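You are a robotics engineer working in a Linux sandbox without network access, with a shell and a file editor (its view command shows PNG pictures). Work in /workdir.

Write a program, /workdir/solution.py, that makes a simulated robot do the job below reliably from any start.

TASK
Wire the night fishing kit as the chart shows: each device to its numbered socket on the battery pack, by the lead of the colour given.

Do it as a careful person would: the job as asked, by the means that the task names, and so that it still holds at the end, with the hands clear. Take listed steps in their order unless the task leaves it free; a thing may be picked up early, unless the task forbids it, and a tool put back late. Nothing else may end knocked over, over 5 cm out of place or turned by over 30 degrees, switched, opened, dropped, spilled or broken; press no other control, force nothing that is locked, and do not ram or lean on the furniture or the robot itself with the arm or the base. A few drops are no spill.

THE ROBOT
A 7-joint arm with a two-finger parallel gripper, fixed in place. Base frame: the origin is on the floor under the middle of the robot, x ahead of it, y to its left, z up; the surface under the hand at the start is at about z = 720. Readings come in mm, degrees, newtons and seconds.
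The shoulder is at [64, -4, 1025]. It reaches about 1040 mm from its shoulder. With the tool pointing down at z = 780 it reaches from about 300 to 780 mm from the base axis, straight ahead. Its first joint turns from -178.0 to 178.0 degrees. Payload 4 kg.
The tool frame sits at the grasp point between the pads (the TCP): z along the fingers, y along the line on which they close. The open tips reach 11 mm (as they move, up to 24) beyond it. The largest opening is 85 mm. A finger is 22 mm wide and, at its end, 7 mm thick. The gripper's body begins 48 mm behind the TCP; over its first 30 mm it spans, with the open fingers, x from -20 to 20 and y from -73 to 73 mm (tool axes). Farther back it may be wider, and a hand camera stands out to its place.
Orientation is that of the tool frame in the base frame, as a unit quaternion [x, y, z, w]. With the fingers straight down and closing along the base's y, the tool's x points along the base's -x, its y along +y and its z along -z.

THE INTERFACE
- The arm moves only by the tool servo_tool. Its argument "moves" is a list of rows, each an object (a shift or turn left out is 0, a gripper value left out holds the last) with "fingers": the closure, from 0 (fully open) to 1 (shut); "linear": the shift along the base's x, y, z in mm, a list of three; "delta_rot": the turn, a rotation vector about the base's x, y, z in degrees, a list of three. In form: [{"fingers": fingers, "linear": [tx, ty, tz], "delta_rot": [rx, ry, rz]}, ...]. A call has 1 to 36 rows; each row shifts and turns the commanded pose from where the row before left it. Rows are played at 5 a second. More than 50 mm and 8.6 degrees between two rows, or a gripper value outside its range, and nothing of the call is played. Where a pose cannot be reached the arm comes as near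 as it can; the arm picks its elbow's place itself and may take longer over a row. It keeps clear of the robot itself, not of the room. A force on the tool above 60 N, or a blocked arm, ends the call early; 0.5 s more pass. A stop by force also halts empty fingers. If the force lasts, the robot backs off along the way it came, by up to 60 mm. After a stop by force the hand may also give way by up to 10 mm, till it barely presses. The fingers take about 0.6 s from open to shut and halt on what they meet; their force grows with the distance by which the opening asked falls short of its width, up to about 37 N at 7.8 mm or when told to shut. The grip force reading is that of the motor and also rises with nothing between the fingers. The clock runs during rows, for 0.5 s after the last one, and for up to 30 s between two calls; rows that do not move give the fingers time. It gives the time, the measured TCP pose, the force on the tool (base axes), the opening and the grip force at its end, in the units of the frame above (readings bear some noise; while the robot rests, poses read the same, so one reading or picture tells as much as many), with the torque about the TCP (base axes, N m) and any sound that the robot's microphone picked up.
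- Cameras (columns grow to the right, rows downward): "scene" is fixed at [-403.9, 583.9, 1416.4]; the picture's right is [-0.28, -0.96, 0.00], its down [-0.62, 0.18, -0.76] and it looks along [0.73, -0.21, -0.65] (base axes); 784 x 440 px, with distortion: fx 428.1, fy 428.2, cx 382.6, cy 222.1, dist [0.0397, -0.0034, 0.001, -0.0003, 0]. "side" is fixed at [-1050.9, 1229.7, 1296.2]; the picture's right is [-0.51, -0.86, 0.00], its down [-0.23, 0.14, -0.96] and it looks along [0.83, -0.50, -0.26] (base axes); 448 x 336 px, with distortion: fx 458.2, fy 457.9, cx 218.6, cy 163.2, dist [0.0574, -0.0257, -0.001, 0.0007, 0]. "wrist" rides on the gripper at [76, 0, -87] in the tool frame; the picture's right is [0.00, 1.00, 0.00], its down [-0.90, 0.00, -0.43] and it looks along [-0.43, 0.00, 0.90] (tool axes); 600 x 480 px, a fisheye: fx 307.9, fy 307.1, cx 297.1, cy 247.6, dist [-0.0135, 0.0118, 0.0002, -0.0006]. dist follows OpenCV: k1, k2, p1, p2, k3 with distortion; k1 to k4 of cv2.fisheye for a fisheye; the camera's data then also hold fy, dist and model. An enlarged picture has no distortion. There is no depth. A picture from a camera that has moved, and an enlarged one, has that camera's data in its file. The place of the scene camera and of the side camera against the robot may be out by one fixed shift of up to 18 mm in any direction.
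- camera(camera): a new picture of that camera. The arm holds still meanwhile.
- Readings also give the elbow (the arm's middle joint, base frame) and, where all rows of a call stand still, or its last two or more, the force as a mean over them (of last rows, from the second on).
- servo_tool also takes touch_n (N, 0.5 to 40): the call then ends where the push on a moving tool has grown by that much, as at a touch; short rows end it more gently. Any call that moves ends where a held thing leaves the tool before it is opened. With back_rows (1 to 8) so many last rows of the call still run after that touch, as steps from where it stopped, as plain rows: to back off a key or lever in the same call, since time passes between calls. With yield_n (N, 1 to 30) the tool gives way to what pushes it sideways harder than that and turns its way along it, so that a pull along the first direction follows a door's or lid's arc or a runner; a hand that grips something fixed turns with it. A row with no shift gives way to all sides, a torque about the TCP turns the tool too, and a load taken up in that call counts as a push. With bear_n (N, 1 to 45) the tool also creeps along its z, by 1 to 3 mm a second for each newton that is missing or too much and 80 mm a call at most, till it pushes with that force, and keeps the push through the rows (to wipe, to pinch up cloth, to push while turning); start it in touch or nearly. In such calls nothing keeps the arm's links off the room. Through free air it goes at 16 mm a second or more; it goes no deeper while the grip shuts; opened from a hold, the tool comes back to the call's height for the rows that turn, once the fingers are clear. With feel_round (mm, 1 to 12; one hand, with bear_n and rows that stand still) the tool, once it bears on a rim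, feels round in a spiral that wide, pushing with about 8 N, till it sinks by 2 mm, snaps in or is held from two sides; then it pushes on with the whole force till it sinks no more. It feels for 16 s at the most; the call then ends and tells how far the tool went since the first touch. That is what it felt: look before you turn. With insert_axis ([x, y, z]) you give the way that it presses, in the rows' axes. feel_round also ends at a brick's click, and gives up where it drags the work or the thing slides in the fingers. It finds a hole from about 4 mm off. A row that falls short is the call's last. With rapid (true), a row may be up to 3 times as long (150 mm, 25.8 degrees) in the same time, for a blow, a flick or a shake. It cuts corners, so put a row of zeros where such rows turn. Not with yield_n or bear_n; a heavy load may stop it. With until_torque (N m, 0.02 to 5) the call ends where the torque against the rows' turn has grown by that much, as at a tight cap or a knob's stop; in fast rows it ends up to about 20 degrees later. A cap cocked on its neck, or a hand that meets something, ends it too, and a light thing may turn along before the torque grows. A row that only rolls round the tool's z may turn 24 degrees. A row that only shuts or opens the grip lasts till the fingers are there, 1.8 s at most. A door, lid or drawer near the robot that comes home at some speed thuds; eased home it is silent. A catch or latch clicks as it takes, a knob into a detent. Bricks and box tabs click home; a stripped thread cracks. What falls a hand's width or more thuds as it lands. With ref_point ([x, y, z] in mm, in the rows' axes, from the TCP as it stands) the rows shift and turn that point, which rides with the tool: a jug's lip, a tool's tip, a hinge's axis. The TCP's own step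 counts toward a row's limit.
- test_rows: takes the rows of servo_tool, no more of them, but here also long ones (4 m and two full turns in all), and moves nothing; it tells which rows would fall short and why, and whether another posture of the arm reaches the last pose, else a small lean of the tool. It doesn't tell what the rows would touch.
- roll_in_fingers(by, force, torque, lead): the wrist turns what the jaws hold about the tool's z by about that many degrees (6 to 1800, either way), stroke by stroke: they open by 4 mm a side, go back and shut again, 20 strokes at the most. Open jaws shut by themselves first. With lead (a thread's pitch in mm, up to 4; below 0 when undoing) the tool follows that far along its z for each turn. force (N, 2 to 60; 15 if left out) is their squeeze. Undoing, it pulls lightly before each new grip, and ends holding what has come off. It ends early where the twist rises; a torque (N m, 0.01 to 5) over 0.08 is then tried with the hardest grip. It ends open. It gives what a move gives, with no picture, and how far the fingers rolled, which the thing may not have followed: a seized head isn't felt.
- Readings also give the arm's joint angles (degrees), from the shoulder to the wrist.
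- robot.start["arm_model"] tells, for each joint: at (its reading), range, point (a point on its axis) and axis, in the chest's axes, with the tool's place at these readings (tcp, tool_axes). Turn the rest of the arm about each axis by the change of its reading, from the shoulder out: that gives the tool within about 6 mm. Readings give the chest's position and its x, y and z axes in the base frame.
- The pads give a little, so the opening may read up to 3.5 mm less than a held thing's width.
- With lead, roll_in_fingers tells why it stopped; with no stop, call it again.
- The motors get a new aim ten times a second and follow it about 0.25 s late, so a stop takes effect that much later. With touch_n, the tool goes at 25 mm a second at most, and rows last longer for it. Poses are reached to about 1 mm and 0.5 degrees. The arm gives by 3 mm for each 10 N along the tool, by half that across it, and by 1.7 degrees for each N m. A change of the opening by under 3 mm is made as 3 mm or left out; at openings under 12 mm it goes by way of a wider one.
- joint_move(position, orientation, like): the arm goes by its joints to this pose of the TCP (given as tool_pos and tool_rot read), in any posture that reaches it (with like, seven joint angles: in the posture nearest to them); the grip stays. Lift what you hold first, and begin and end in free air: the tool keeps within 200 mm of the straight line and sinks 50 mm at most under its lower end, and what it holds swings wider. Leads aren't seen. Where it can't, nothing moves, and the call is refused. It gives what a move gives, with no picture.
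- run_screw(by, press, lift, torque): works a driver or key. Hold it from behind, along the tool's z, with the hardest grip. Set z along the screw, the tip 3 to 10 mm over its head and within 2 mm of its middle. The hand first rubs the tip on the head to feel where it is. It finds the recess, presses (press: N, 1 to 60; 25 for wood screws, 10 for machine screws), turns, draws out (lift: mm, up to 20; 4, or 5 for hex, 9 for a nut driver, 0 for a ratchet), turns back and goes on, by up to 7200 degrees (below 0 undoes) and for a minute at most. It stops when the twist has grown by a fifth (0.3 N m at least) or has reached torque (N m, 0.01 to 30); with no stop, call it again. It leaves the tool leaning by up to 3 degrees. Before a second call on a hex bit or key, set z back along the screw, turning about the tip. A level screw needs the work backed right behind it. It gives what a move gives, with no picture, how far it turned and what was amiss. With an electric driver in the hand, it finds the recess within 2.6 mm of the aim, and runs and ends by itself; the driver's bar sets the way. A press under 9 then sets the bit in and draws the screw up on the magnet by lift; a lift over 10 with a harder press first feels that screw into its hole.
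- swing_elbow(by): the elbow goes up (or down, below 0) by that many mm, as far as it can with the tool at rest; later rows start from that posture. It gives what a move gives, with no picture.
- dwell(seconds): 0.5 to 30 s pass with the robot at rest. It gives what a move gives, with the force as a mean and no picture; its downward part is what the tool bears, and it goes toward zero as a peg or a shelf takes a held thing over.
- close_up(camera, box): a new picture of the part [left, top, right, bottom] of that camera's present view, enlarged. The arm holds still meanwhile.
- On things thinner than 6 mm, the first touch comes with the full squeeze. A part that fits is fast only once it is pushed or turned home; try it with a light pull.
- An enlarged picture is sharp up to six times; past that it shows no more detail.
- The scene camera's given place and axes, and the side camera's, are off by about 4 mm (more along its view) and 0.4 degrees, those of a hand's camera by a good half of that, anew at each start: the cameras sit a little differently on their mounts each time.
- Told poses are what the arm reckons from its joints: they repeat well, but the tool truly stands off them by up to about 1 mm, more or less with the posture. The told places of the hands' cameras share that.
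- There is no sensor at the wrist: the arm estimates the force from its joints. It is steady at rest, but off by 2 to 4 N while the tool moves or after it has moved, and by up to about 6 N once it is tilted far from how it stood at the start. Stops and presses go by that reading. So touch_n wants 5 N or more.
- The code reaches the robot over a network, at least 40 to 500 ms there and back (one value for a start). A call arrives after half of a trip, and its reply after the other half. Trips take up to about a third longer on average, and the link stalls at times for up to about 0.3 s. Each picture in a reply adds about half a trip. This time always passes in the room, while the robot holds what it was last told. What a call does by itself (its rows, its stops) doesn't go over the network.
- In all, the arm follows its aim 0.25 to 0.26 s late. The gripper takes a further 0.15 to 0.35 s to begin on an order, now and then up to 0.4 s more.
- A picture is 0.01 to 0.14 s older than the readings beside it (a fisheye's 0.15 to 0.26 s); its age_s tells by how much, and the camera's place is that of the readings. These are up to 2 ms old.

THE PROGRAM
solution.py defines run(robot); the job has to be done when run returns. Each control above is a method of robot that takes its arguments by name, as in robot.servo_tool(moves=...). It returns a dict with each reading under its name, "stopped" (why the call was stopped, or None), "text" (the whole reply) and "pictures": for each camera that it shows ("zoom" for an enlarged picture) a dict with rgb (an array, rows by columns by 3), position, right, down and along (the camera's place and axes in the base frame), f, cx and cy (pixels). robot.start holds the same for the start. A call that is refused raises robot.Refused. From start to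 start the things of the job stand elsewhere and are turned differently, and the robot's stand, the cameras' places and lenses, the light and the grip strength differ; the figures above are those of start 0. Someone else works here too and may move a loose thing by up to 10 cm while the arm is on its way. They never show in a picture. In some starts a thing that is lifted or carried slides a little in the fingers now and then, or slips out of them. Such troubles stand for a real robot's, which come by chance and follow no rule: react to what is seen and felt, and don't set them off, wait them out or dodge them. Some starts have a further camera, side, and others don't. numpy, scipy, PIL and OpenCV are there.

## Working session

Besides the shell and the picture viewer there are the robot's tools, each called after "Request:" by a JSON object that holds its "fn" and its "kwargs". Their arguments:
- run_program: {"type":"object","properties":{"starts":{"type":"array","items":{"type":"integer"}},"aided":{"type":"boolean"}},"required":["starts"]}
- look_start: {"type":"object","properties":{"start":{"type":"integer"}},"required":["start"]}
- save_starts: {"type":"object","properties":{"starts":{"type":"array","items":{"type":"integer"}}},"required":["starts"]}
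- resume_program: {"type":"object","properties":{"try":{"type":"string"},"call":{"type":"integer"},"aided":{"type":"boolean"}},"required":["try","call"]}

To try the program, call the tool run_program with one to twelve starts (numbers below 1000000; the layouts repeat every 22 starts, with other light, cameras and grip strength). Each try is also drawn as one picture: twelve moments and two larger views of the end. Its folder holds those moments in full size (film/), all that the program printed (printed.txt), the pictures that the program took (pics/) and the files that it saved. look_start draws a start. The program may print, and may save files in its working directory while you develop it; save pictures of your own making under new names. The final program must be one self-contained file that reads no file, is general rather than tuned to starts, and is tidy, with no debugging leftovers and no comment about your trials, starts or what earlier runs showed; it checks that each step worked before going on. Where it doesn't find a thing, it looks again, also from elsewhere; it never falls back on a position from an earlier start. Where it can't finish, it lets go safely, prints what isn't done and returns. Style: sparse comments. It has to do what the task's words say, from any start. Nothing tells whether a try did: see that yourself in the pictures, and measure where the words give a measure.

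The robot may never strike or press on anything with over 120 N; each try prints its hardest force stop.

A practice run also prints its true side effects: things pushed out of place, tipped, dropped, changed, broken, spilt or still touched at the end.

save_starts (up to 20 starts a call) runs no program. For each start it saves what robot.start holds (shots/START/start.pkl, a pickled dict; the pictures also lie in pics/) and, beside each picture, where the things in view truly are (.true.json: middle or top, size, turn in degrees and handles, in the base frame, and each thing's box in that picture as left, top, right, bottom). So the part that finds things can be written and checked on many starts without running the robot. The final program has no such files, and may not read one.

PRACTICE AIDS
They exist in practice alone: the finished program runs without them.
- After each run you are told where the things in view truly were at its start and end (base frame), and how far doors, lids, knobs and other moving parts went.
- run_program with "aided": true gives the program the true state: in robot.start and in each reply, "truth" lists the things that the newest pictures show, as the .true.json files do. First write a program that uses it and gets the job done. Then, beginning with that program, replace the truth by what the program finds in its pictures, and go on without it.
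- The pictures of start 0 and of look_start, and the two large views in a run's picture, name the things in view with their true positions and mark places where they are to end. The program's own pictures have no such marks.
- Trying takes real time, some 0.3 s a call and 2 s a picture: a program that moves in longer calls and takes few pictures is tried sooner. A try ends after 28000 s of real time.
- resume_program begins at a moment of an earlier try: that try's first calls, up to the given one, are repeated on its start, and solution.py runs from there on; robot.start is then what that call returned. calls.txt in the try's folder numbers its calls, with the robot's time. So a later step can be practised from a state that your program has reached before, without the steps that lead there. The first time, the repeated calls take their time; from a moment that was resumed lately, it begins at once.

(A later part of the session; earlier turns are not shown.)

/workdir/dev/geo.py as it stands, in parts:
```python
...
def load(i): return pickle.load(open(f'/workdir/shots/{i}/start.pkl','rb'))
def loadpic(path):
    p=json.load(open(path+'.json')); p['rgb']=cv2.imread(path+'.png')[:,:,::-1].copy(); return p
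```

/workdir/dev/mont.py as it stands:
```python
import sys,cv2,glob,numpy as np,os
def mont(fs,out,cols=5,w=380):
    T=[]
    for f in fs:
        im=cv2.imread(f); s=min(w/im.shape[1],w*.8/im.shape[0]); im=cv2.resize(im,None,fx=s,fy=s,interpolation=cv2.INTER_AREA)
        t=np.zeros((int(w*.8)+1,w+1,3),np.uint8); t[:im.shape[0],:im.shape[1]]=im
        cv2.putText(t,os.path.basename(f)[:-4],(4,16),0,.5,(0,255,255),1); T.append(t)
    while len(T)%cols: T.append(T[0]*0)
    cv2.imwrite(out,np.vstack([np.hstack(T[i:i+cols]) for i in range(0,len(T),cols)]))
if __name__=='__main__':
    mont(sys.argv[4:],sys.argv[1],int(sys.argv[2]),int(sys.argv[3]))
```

View /workdir/v/a.png

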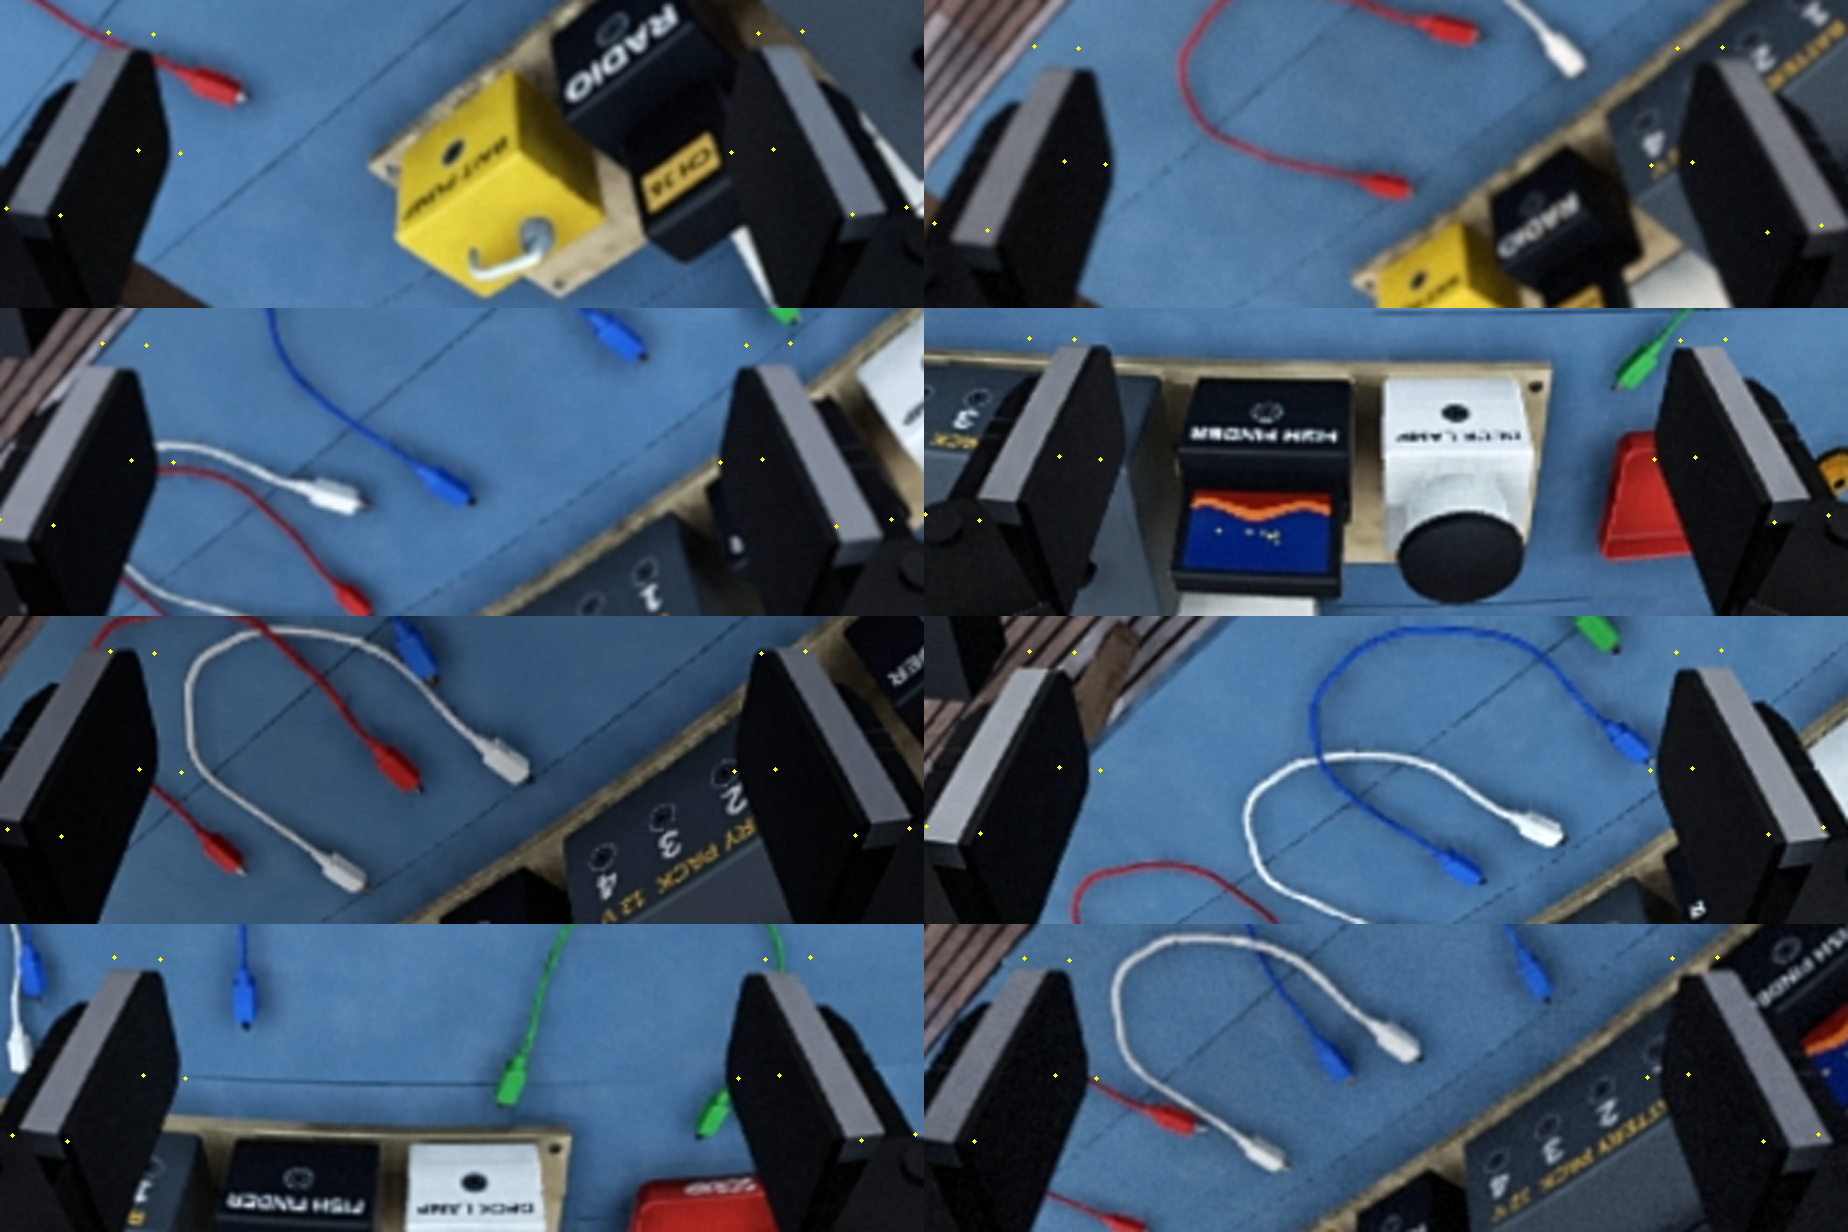

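```bash
cd /workdir; cat > dev/p1_vision.py <<'E'
"""Wire the night fishing kit as its chart shows.

Lengths are in mm and angles in degrees. The board's frame has u along the row of
sockets (to the right, seen from the front), n into the sockets and z up.
"""
import itertools
from dataclasses import dataclass
from functools import cached_property

import cv2
import numpy as np
from scipy.spatial.transform import Rotation

UP = np.array([0.0, 0.0, 1.0])
BENCH = 720.0
COLOURS = ("red", "green", "blue", "white")

BOARD_LENGTH = 690.0
BOARD_LIP = 12.0
BOARD_TOP = BENCH + 12.0
CHART_LEAN = 20.0

HALF_BODY = 14.0
HALF_WIDTH = 6.5
BARREL = 10.0
RELIEF = 10.0
CABLE = 360.0


class Trouble(Exception):
    """A step did not work out."""


def unit(v):
    v = np.asarray(v, float)
    return v / (np.linalg.norm(v, axis=-1, keepdims=True) + 1e-12)


def heading(yaw):
    return np.array([np.cos(np.radians(yaw)), np.sin(np.radians(yaw)), 0.0])


def yaw_of(v):
    return np.degrees(np.arctan2(v[1], v[0]))


def wrap(angle):
    return (angle + 180.0) % 360.0 - 180.0


def grid(origin, across, down, xs, ys):
    x, y = np.meshgrid(xs, ys)
    return origin + x[..., None] * across + y[..., None] * down


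def ramp(x, low, high):
    return np.clip((x - low) / (high - low), 0.0, 1.0)


def peaks(score, least, apart, most=20):
    score, found = score.copy(), []
    while len(found) < most:
        row, col = np.unravel_index(score.argmax(), score.shape)
        if score[row, col] < least:
            break
        found.append((row, col))
        cv2.circle(score, (int(col), int(row)), int(apart), -1.0, -1)
    return found


def vertex(before, at, after):
    return np.clip(0.5 * (before - after) / np.minimum(before - 2 * at + after, -1e-9), -0.5, 0.5)


@dataclass
class Board:
    origin: np.ndarray
    yaw: float

    @cached_property
    def n(self):
        return heading(self.yaw)

    @cached_property
    def u(self):
        return heading(self.yaw - 90.0)

    def world(self, u, n, z):
        return self.origin + u * self.u + n * self.n + z * UP

    def local(self, points):
        return (np.asarray(points) - self.origin) @ np.array([self.u, self.n, UP]).T


class View:
    """A picture together with its camera."""

    def __init__(self, picture, shift=0.0):
        self.rgb = np.asarray(picture["rgb"], np.float32)
        self.position = np.asarray(picture["position"], float) + shift
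        self.axes = np.array([picture["right"], picture["down"], picture["along"]], float)
        self.focal = np.array([picture["f"], picture.get("fy", picture["f"])])
        self.centre = np.array([picture["cx"], picture["cy"]])
        self.dist = picture.get("dist")
        self.fisheye = self.dist is not None and picture.get("model") == "fisheye"
        self.maps = {}

    def project(self, points):
        x, y, z = np.moveaxis((np.asarray(points) - self.position) @ self.axes.T, -1, 0)
        k = self.dist
        if self.fisheye:
            r = np.hypot(x, y) + 1e-9
            t = np.arctan2(r, z)
            scale = t * np.polyval([k[3], k[2], k[1], k[0], 1.0], t * t) / r
            x, y = x * scale, y * scale
        else:
            x, y = x / np.maximum(z, 1.0), y / np.maximum(z, 1.0)
            if k is not None:
                rr = np.minimum(x * x + y * y, 4.0)
                scale = np.polyval([k[4], k[1], k[0], 1.0], rr)
                x, y = (x * scale + 2 * k[2] * x * y + k[3] * (rr + 2 * x * x),
                        y * scale + 2 * k[3] * x * y + k[2] * (rr + 2 * y * y))
        return np.clip(np.stack([x, y], -1) * self.focal + self.centre, -9999, 9999)

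    def pixels_per_mm(self, point):
        ends = self.project([point, point + unit(np.cross(point - self.position, self.axes[1]))])
        return np.linalg.norm(ends[1] - ends[0])

    def inside(self, pixels):
        return np.all((pixels > 1) & (pixels < np.array(self.rgb.shape[1::-1]) - 2), -1)

    def pick(self, image, pixels):
        return cv2.remap(image, pixels.astype(np.float32), None, cv2.INTER_LINEAR)

    def sample(self, image, points):
        return self.pick(image, self.project(points))

    @cached_property
    def grey(self):
        return self.rgb.mean(-1)

    @cached_property
    def tint(self):
        """Warmth, greenness and brightness in logs, relative to the blue bench."""
        log = np.log(self.rgb + 8.0)
        tint = np.stack([log[..., 0] - log[..., 2],
                         log[..., 1] - (log[..., 0] + log[..., 2]) / 2, log.mean(-1)], -1)
        few = tint[::3, ::3].reshape(-1, 3)
        bluish = few[(few[:, 0] < -0.45) & (few[:, 0] > -1.05) & (abs(few[:, 1]) < 0.2) & (few[:, 2] > 3.8)]
        if len(bluish) < 50:
            raise Trouble("the bench is not in view")
        lit = bluish[bluish[:, 2] >= np.percentile(bluish[:, 2], 40)]
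        return (tint - np.median(lit, 0)).astype(np.float32)

    def map(self, kind):
        """How much each pixel looks like a lead's colour, the bench or wood, from 0 to 1."""
        if kind not in self.maps:
            warm, green, bright = np.moveaxis(self.tint, -1, 0)
            if kind == "red":
                m = ramp(warm, 0.7, 1.2) * ramp(green, -0.15, -0.4)
            elif kind == "green":
                m = ramp(green, 0.2, 0.5) * ramp(warm, 1.3, 0.9)
            elif kind == "blue":
                m = ramp(warm, -0.3, -0.65)
            elif kind == "white":
                m = ramp(warm, 0.2, 0.42) * ramp(warm, 0.95, 0.8) * ramp(bright, -0.05, 0.3) * ramp(abs(green), 0.25, 0.15)
            elif kind == "wood":
                m = ramp(warm, 0.7, 0.85) * ramp(warm, 1.9, 1.6) * ramp(bright, -0.6, -0.3) * ramp(green, -0.12, -0.04)
            else:
                m = ramp(abs(warm), 0.4, 0.25) * ramp(abs(green), 0.2, 0.1) * ramp(bright, -1.2, -0.8)
            self.maps[kind] = m.astype(np.float32)
        return self.maps[kind]


def find_board(views, yaws, step):
    """The middle of the long wooden edge that has bench in front of it."""
    reach = np.arange(-700.0, 700.0, step)
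    depth = np.arange(300.0, 950.0, step)
    best = (0.0, None)
    for yaw in yaws:
        points = grid(UP * (BENCH + 8), heading(yaw - 90), heading(yaw), reach, depth)
        edge = 0.0
        for view in views:
            pixels = view.project(points)
            bench = cv2.blur(view.pick(view.map("bench"), pixels), (1, int(24 / step)))
            wood = cv2.blur(view.pick(view.map("wood"), pixels), (1, int(12 / step)))
            edge = np.maximum(edge, np.roll(bench, int(22 / step), 0) * wood)
        score = cv2.blur(edge, (int(BOARD_LENGTH / step), 1), borderType=cv2.BORDER_CONSTANT)
        row, col = np.unravel_index(score.argmax(), score.shape)
        if score[row, col] > best[0]:
            best = (score[row, col], Board(points[row, col] * [1, 1, 0] + heading(yaw) * (BOARD_LIP - 4), yaw))
    return best


def find_rings(view, centre, board, half_width, half_height, least, step=0.3):
    """The sockets' printed rings, as points on the upright plane through centre."""
    span = np.arange(-9.0, 9.01, step)
    radius = np.hypot(*np.meshgrid(span, span))
    pattern = (np.exp(-((radius - 3.65) / 0.7) ** 2) + np.exp(-((radius - 8.5) / 0.8) ** 2)
               + 0.2 * (radius > 3.3))
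    disc = (radius <= 9.0).astype(np.float32)
    pattern = (pattern - pattern[disc > 0].mean()) * disc
    pattern = (pattern / np.linalg.norm(pattern)).astype(np.float32)
    points = grid(centre, board.u, UP, np.arange(-half_width, half_width, step),
                  np.arange(-half_height, half_height, step))
    pixels = view.project(points)
    face = view.pick(view.grey, pixels)
    total, squares = cv2.filter2D(face, -1, disc), cv2.filter2D(face * face, -1, disc)
    spread = np.sqrt(np.maximum(squares - total * total / disc.sum(), 0) + 16 * disc.sum())
    score = cv2.filter2D(face, -1, pattern) / spread
    whole = cv2.erode(view.inside(pixels).astype(np.uint8), disc.astype(np.uint8),
                      borderType=cv2.BORDER_CONSTANT, borderValue=0)
    rings = []
    for row, col in peaks(score * whole, least, 15 / step):
        right, up = vertex(*score[row, col - 1:col + 2]), vertex(*score[row - 1:row + 2, col])
        rings.append(points[row, col] + step * (right * board.u + up * UP))
    return rings


def locate_sockets(views, board):
    """Triangulates the rings, which lie in one upright plane. Gives its frame and the sockets."""
    middle = board.world(0, 0, BENCH + 50)
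    groups = []
    for view in views:
        for ring in find_rings(view, middle, board, 400, 30, 0.5):
            near = [g for g in groups if np.linalg.norm(g[0][0] - ring) < 18]
            if near:
                near[0].append((ring, view))
            else:
                groups.append([(ring, view)])
    crossings = []
    for group in (g for g in groups if len(g) > 1):
        rays = [unit(ring - view.position) for ring, view in group]
        across = [np.eye(3) - np.outer(ray, ray) for ray in rays]
        crossings.append(np.linalg.solve(sum(across), sum(a @ g[1].position for a, g in zip(across, group))))
    if len(crossings) < 4:
        return board, []
    u, n, z = board.local(crossings).T
    slope, offset = np.polyfit(u, n, 1)
    board = Board(board.world(0, offset, 0), board.yaw + np.degrees(np.arctan(slope)))
    sockets = []
    for group in groups:
        hits = [view.position + (ring - view.position) * board.local(view.position)[1]
                / ((view.position - ring) @ board.n) for ring, view in group]
        sockets.append(np.mean(hits, 0))
    sockets = sorted((s for s in sockets if abs(s[2] - np.median(z)) < 4), key=lambda s: s @ board.u)
    return board, sockets


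def lettering(patch):
    """The print in a grey patch, cut out and brought to one size; None if there is none."""
    if patch.size == 0:
        return None
    ink = abs(patch - np.median(patch))
    ink /= np.percentile(ink, 97) + 1e-6
    count, _, stats, _ = cv2.connectedComponentsWithStats((ink > 0.5).astype(np.uint8))
    height, width = patch.shape
    boxes = [(x, y, x + w, y + h) for x, y, w, h, _ in stats[1:count]
             if x > 0 and y > 0 and x + w < width and y + h < height and h > 0.2 * height]
    if not boxes:
        return None
    (left, top, _, _), (_, _, right, bottom) = np.min(boxes, 0), np.max(boxes, 0)
    word = cv2.resize(np.minimum(ink[top:bottom, left:right], 1), (128, 24), interpolation=cv2.INTER_AREA)
    word = cv2.GaussianBlur(word, (0, 0), 1.5)
    return unit((word - word.mean()).ravel())


def read_chart(view, board):
    """The chart's rows, from the top: the number's picture, the lead's colour, the device name's picture."""
    slope = UP * np.cos(np.radians(CHART_LEAN)) + board.n * np.sin(np.radians(CHART_LEAN))
    steps = np.arange(-260.0, 260.0, 0.5)
    sheet = view.sample(view.rgb, grid(board.world(0, 280, BENCH + 140), board.u, -slope, steps, steps))
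    grey = sheet.mean(-1)
    bars = {}
    for colour, channel in (("red", 0), ("green", 1), ("blue", 2)):
        strong = sheet[..., channel] > 1.45 * np.delete(sheet, channel, -1).max(-1) + 10
        count, _, stats, centres = cv2.connectedComponentsWithStats(strong.astype(np.uint8))
        flat = [i for i in range(1, count) if 200 < stats[i, 2] < 600 and 8 < stats[i, 4] / stats[i, 2] < 36]
        if not flat:
            raise Trouble(f"no {colour} line is seen on the chart")
        i = max(flat, key=lambda i: stats[i, 4])
        bars[colour] = (centres[i, 1], stats[i, 0], stats[i, 0] + stats[i, 2])
    heights = sorted(bar[0] for bar in bars.values())
    pitch = np.diff(heights).min()
    _, left, right = np.median(list(bars.values()), 0)

    def cell(y, start, end, half):
        x0, x1 = (int(left + t * (right - left)) for t in (start, end))
        return grey[max(int(y - half * pitch), 0):int(y + half * pitch), max(x0, 0):x1]

    gaps = [(a + b) / 2 for a, b in zip(heights, heights[1:]) if b - a > 1.5 * pitch]
    ends = [heights[0] - pitch, heights[-1] + pitch]
    bars["white"] = (max(gaps or ends, key=lambda y: np.median(cell(y, 0.1, 0.9, 0.1))
                         - np.median(cell(y, -0.25, -0.03, 0.3))),)
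    return [(lettering(cell(bars[c][0], -0.25, -0.02, 0.44)), c, lettering(cell(bars[c][0], 1.01, 1.76, 0.36)))
            for c in sorted(bars, key=lambda c: bars[c][0])]


def label_above(socket, views, board, half_width):
    view = min(views, key=lambda v: abs((v.position - socket) @ board.u))
    points = grid(socket, board.u, UP, np.arange(-half_width, half_width, 0.3), np.arange(35.0, 10.5, -0.3))
    return lettering(view.sample(view.grey, points))


def pair_up(printed, labels):
    """For each of the chart's words, the index of the label that reads the same."""
    if any(word is None for word in printed + labels):
        raise Trouble("a word on the chart or the board could not be made out")
    likeness = np.array(printed) @ np.array(labels).T
    rows = np.arange(len(printed))
    ranked = sorted(itertools.permutations(rows), key=lambda order: -likeness[rows, order].sum())
    if likeness[rows, ranked[0]].sum() - likeness[rows, ranked[1]].sum() < 0.15:
        raise Trouble("the chart's words do not match the labels clearly")
    return ranked[0]


def wiring(chart, sockets, views, board):
    """For each lead's colour, its socket on the battery pack and the one on its device."""
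    first = min(range(len(sockets) - 3), key=lambda i: np.linalg.norm(sockets[i + 3] - sockets[i]))
    pack, devices = sockets[first:first + 4], sockets[:first] + sockets[first + 4:]
    numbers = pair_up([row[0] for row in chart], [label_above(s, views, board, 16) for s in pack])
    names = pair_up([row[2] for row in chart], [label_above(s, views, board, 47) for s in devices])
    return {row[1]: [pack[i], devices[j]] for row, i, j in zip(chart, numbers, names)}
E
cat > dev/t6.py <<'E'
import sys,time,glob; sys.path.insert(0,'dev')
from geo import load,loadpic
from p1_vision import *
import p1_vision as V
np.set_printoptions(precision=1,suppress=True,linewidth=200)
if len(sys.argv)>1:
  for i in range(24):
    t=time.time(); s,b=find_board([View(load(i)['pictures']['scene'])],np.arange(-100,101,1.5),4.0); print(i,round(s,2),b.origin,b.yaw,round(time.time()-t,1),end=' | ')
for st in (7,9,11,13):
    d=f'runs/006_start{st}/pics/'
    W=[View(loadpic(f[:-4])) for f in sorted(glob.glob(d+'*wrist.png'))]; Zm=[View(loadpic(f[:-4])) for f in sorted(glob.glob(d+'*zoom.png'))]
    s,b=find_board([View(loadpic(d+'000_scene'))],np.arange(-100,101,1.5),4.0); print('\n',st,s,b)
    s,b=find_board(W[2:5],b.yaw+np.arange(-3,3.1,.5),2.0); print(s,b)
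    b,S=locate_sockets(Zm[1:],b); print(b); print(b.local(S).T)
    ch=read_chart(Zm[0],b); print([r[1] for r in ch],[[w is None for w in (r[0],r[2])] for r in ch])
    if len(S)==8:
        np.set_printoptions(precision=2)
        print(np.array([r[0] for r in ch])@np.array([label_above(s,Zm[1:],b,16) for s in S[2:6]]).T)
        print(np.array([r[2] for r in ch])@np.array([label_above(s,Zm[1:],b,47) for s in S[:2]+S[6:]]).T)
        np.set_printoptions(precision=1)
    slope = UP * np.cos(np.radians(CHART_LEAN)) + b.n * np.sin(np.radians(CHART_LEAN)); steps=np.arange(-260,260,1.)
    cv2.imwrite(f'v/c{st}.png',Zm[0].sample(Zm[0].rgb, grid(b.world(0, 280, BENCH + 140), b.u, -slope, steps, steps))[:,:,::-1])
E
python3 dev/t6.py 1; python3 dev/mont.py v/a.png 4 470 v/c7.png v/c9.png v/c11.png v/c13.png
```

```text
0 0.74 [380.3 501.1   0. ] 45.5 0.8 | 1 0.84 [614.4 189.4   0. ] 0.5 0.8 | 2 0.72 [493.3 519.1   0. ] 45.5 0.8 | 3 0.55 [356.8 597.1   0. ] 45.5 0.7 | 4 0.66 [414.5 467.5   0. ] 45.5 0.7 | 5 0.59 [430.8 532.8   0. ] 44.0 0.7 | 6 0.58 [343.1 548.9   0. ] 45.5 0.7 | 7 0.59 [559.5  60.9   0. ] 0.5 0.7 | 8 0.44 [571.3  85.    0. ] 0.5 0.7 | 9 0.69 [575.8  29.    0. ] 0.5 0.7 | 10 0.84 [382.4 583.2   0. ] 45.5 1.2 | 11 0.45 [501.7 527.7   0. ] 45.5 0.7 | 12 0.65 [388.3 560.6   0. ] 45.5 0.7 | 13 0.54 [618.4 189.4   0. ] 0.5 0.7 | 14 0.61 [582.1 113.9   0. ] -1.0 0.7 | 15 0.61 [357.3 540.5   0. ] 45.5 0.8 | 16 0.74 [575.2  89.    0. ] 0.5 1.1 | 17 0.45 [419.7 529.8   0. ] 45.5 1.3 | 18 0.44 [269.1 599.2   0. ] 45.5 1.2 | 19 0.5 [571.2  89.    0. ] 0.5 1.3 | 20 0.71 [555.  112.8   0. ] 0.5 1.1 | 21 0.58 [405.4 536.1   0. ] 44.0 1.0 | 22 0.67 [391.7 495.6   0. ] 45.5 0.9 | 23 0.77 [626.5 173.5   0. ] 0.5 0.9 | 
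 7 0.59418684 Board(origin=array([559.5,  60.9,   0. ]), yaw=np.float64(0.5))
0.7224996 Board(origin=array([576.,  82.,   0.]), yaw=np.float64(0.0))
Board(origin=array([576.5,  82. ,   0. ]), yaw=np.float64(-0.08875846199505899))
[[-280.1 -168.   -66.1  -22.1   22.    66.   164.9  274.7]
 [   0.     0.     0.    -0.    -0.    -0.     0.    -0. ]
 [ 764.3  764.4  764.3  764.3  764.2  764.   764.3  764.1]]
['green', 'blue', 'white', 'red'] [[True, True], [True, True], [True, True], [True, True]]Traceback (most recent call last):
  File "/workdir/dev/t6.py", line 18, in <module>
    print(np.array([r[0] for r in ch])@np.array([label_above(s,Zm[1:],b,16) for s in S[2:6]]).T)
          ~~~~~~~~~~~~~~~~~~~~~~~~~~~~^~~~~~~~~~~~~~~~~~~~~~~~~~~~~~~~~~~~~~~~~~~~~~~~~~~~~~~~~
ValueError: matmul: Input operand 1 has a mismatch in its core dimension 0, with gufunc signature (n?,k),(k,m?)->(n?,m?) (size 3072 is different from 4)
[ WARN:0@0.013] global loadsave.cpp:275 findDecoder imread_('v/c7.png'): can't open/read file: check file path/integrity
Traceback (most recent call last):
  File "/workdir/dev/mont.py", line 11, in <module>
    mont(sys.argv[4:],sys.argv[1],int(sys.argv[2]),int(sys.argv[3]))
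    ~~~~^^^^^^^^^^^^^^^^^^^^^^^^^^^^^^^^^^^^^^^^^^^^^^^^^^^^^^^^^^^^
  File "/workdir/dev/mont.py", line 5, in mont
    im=cv2.imread(f); s=min(w/im.shape[1],w*.8/im.shape[0]); im=cv2.resize(im,None,fx=s,fy=s,interpolation=cv2.INTER_AREA)
                              ^^^^^^^^
AttributeError: 'NoneType' object has no attribute 'shape'
```

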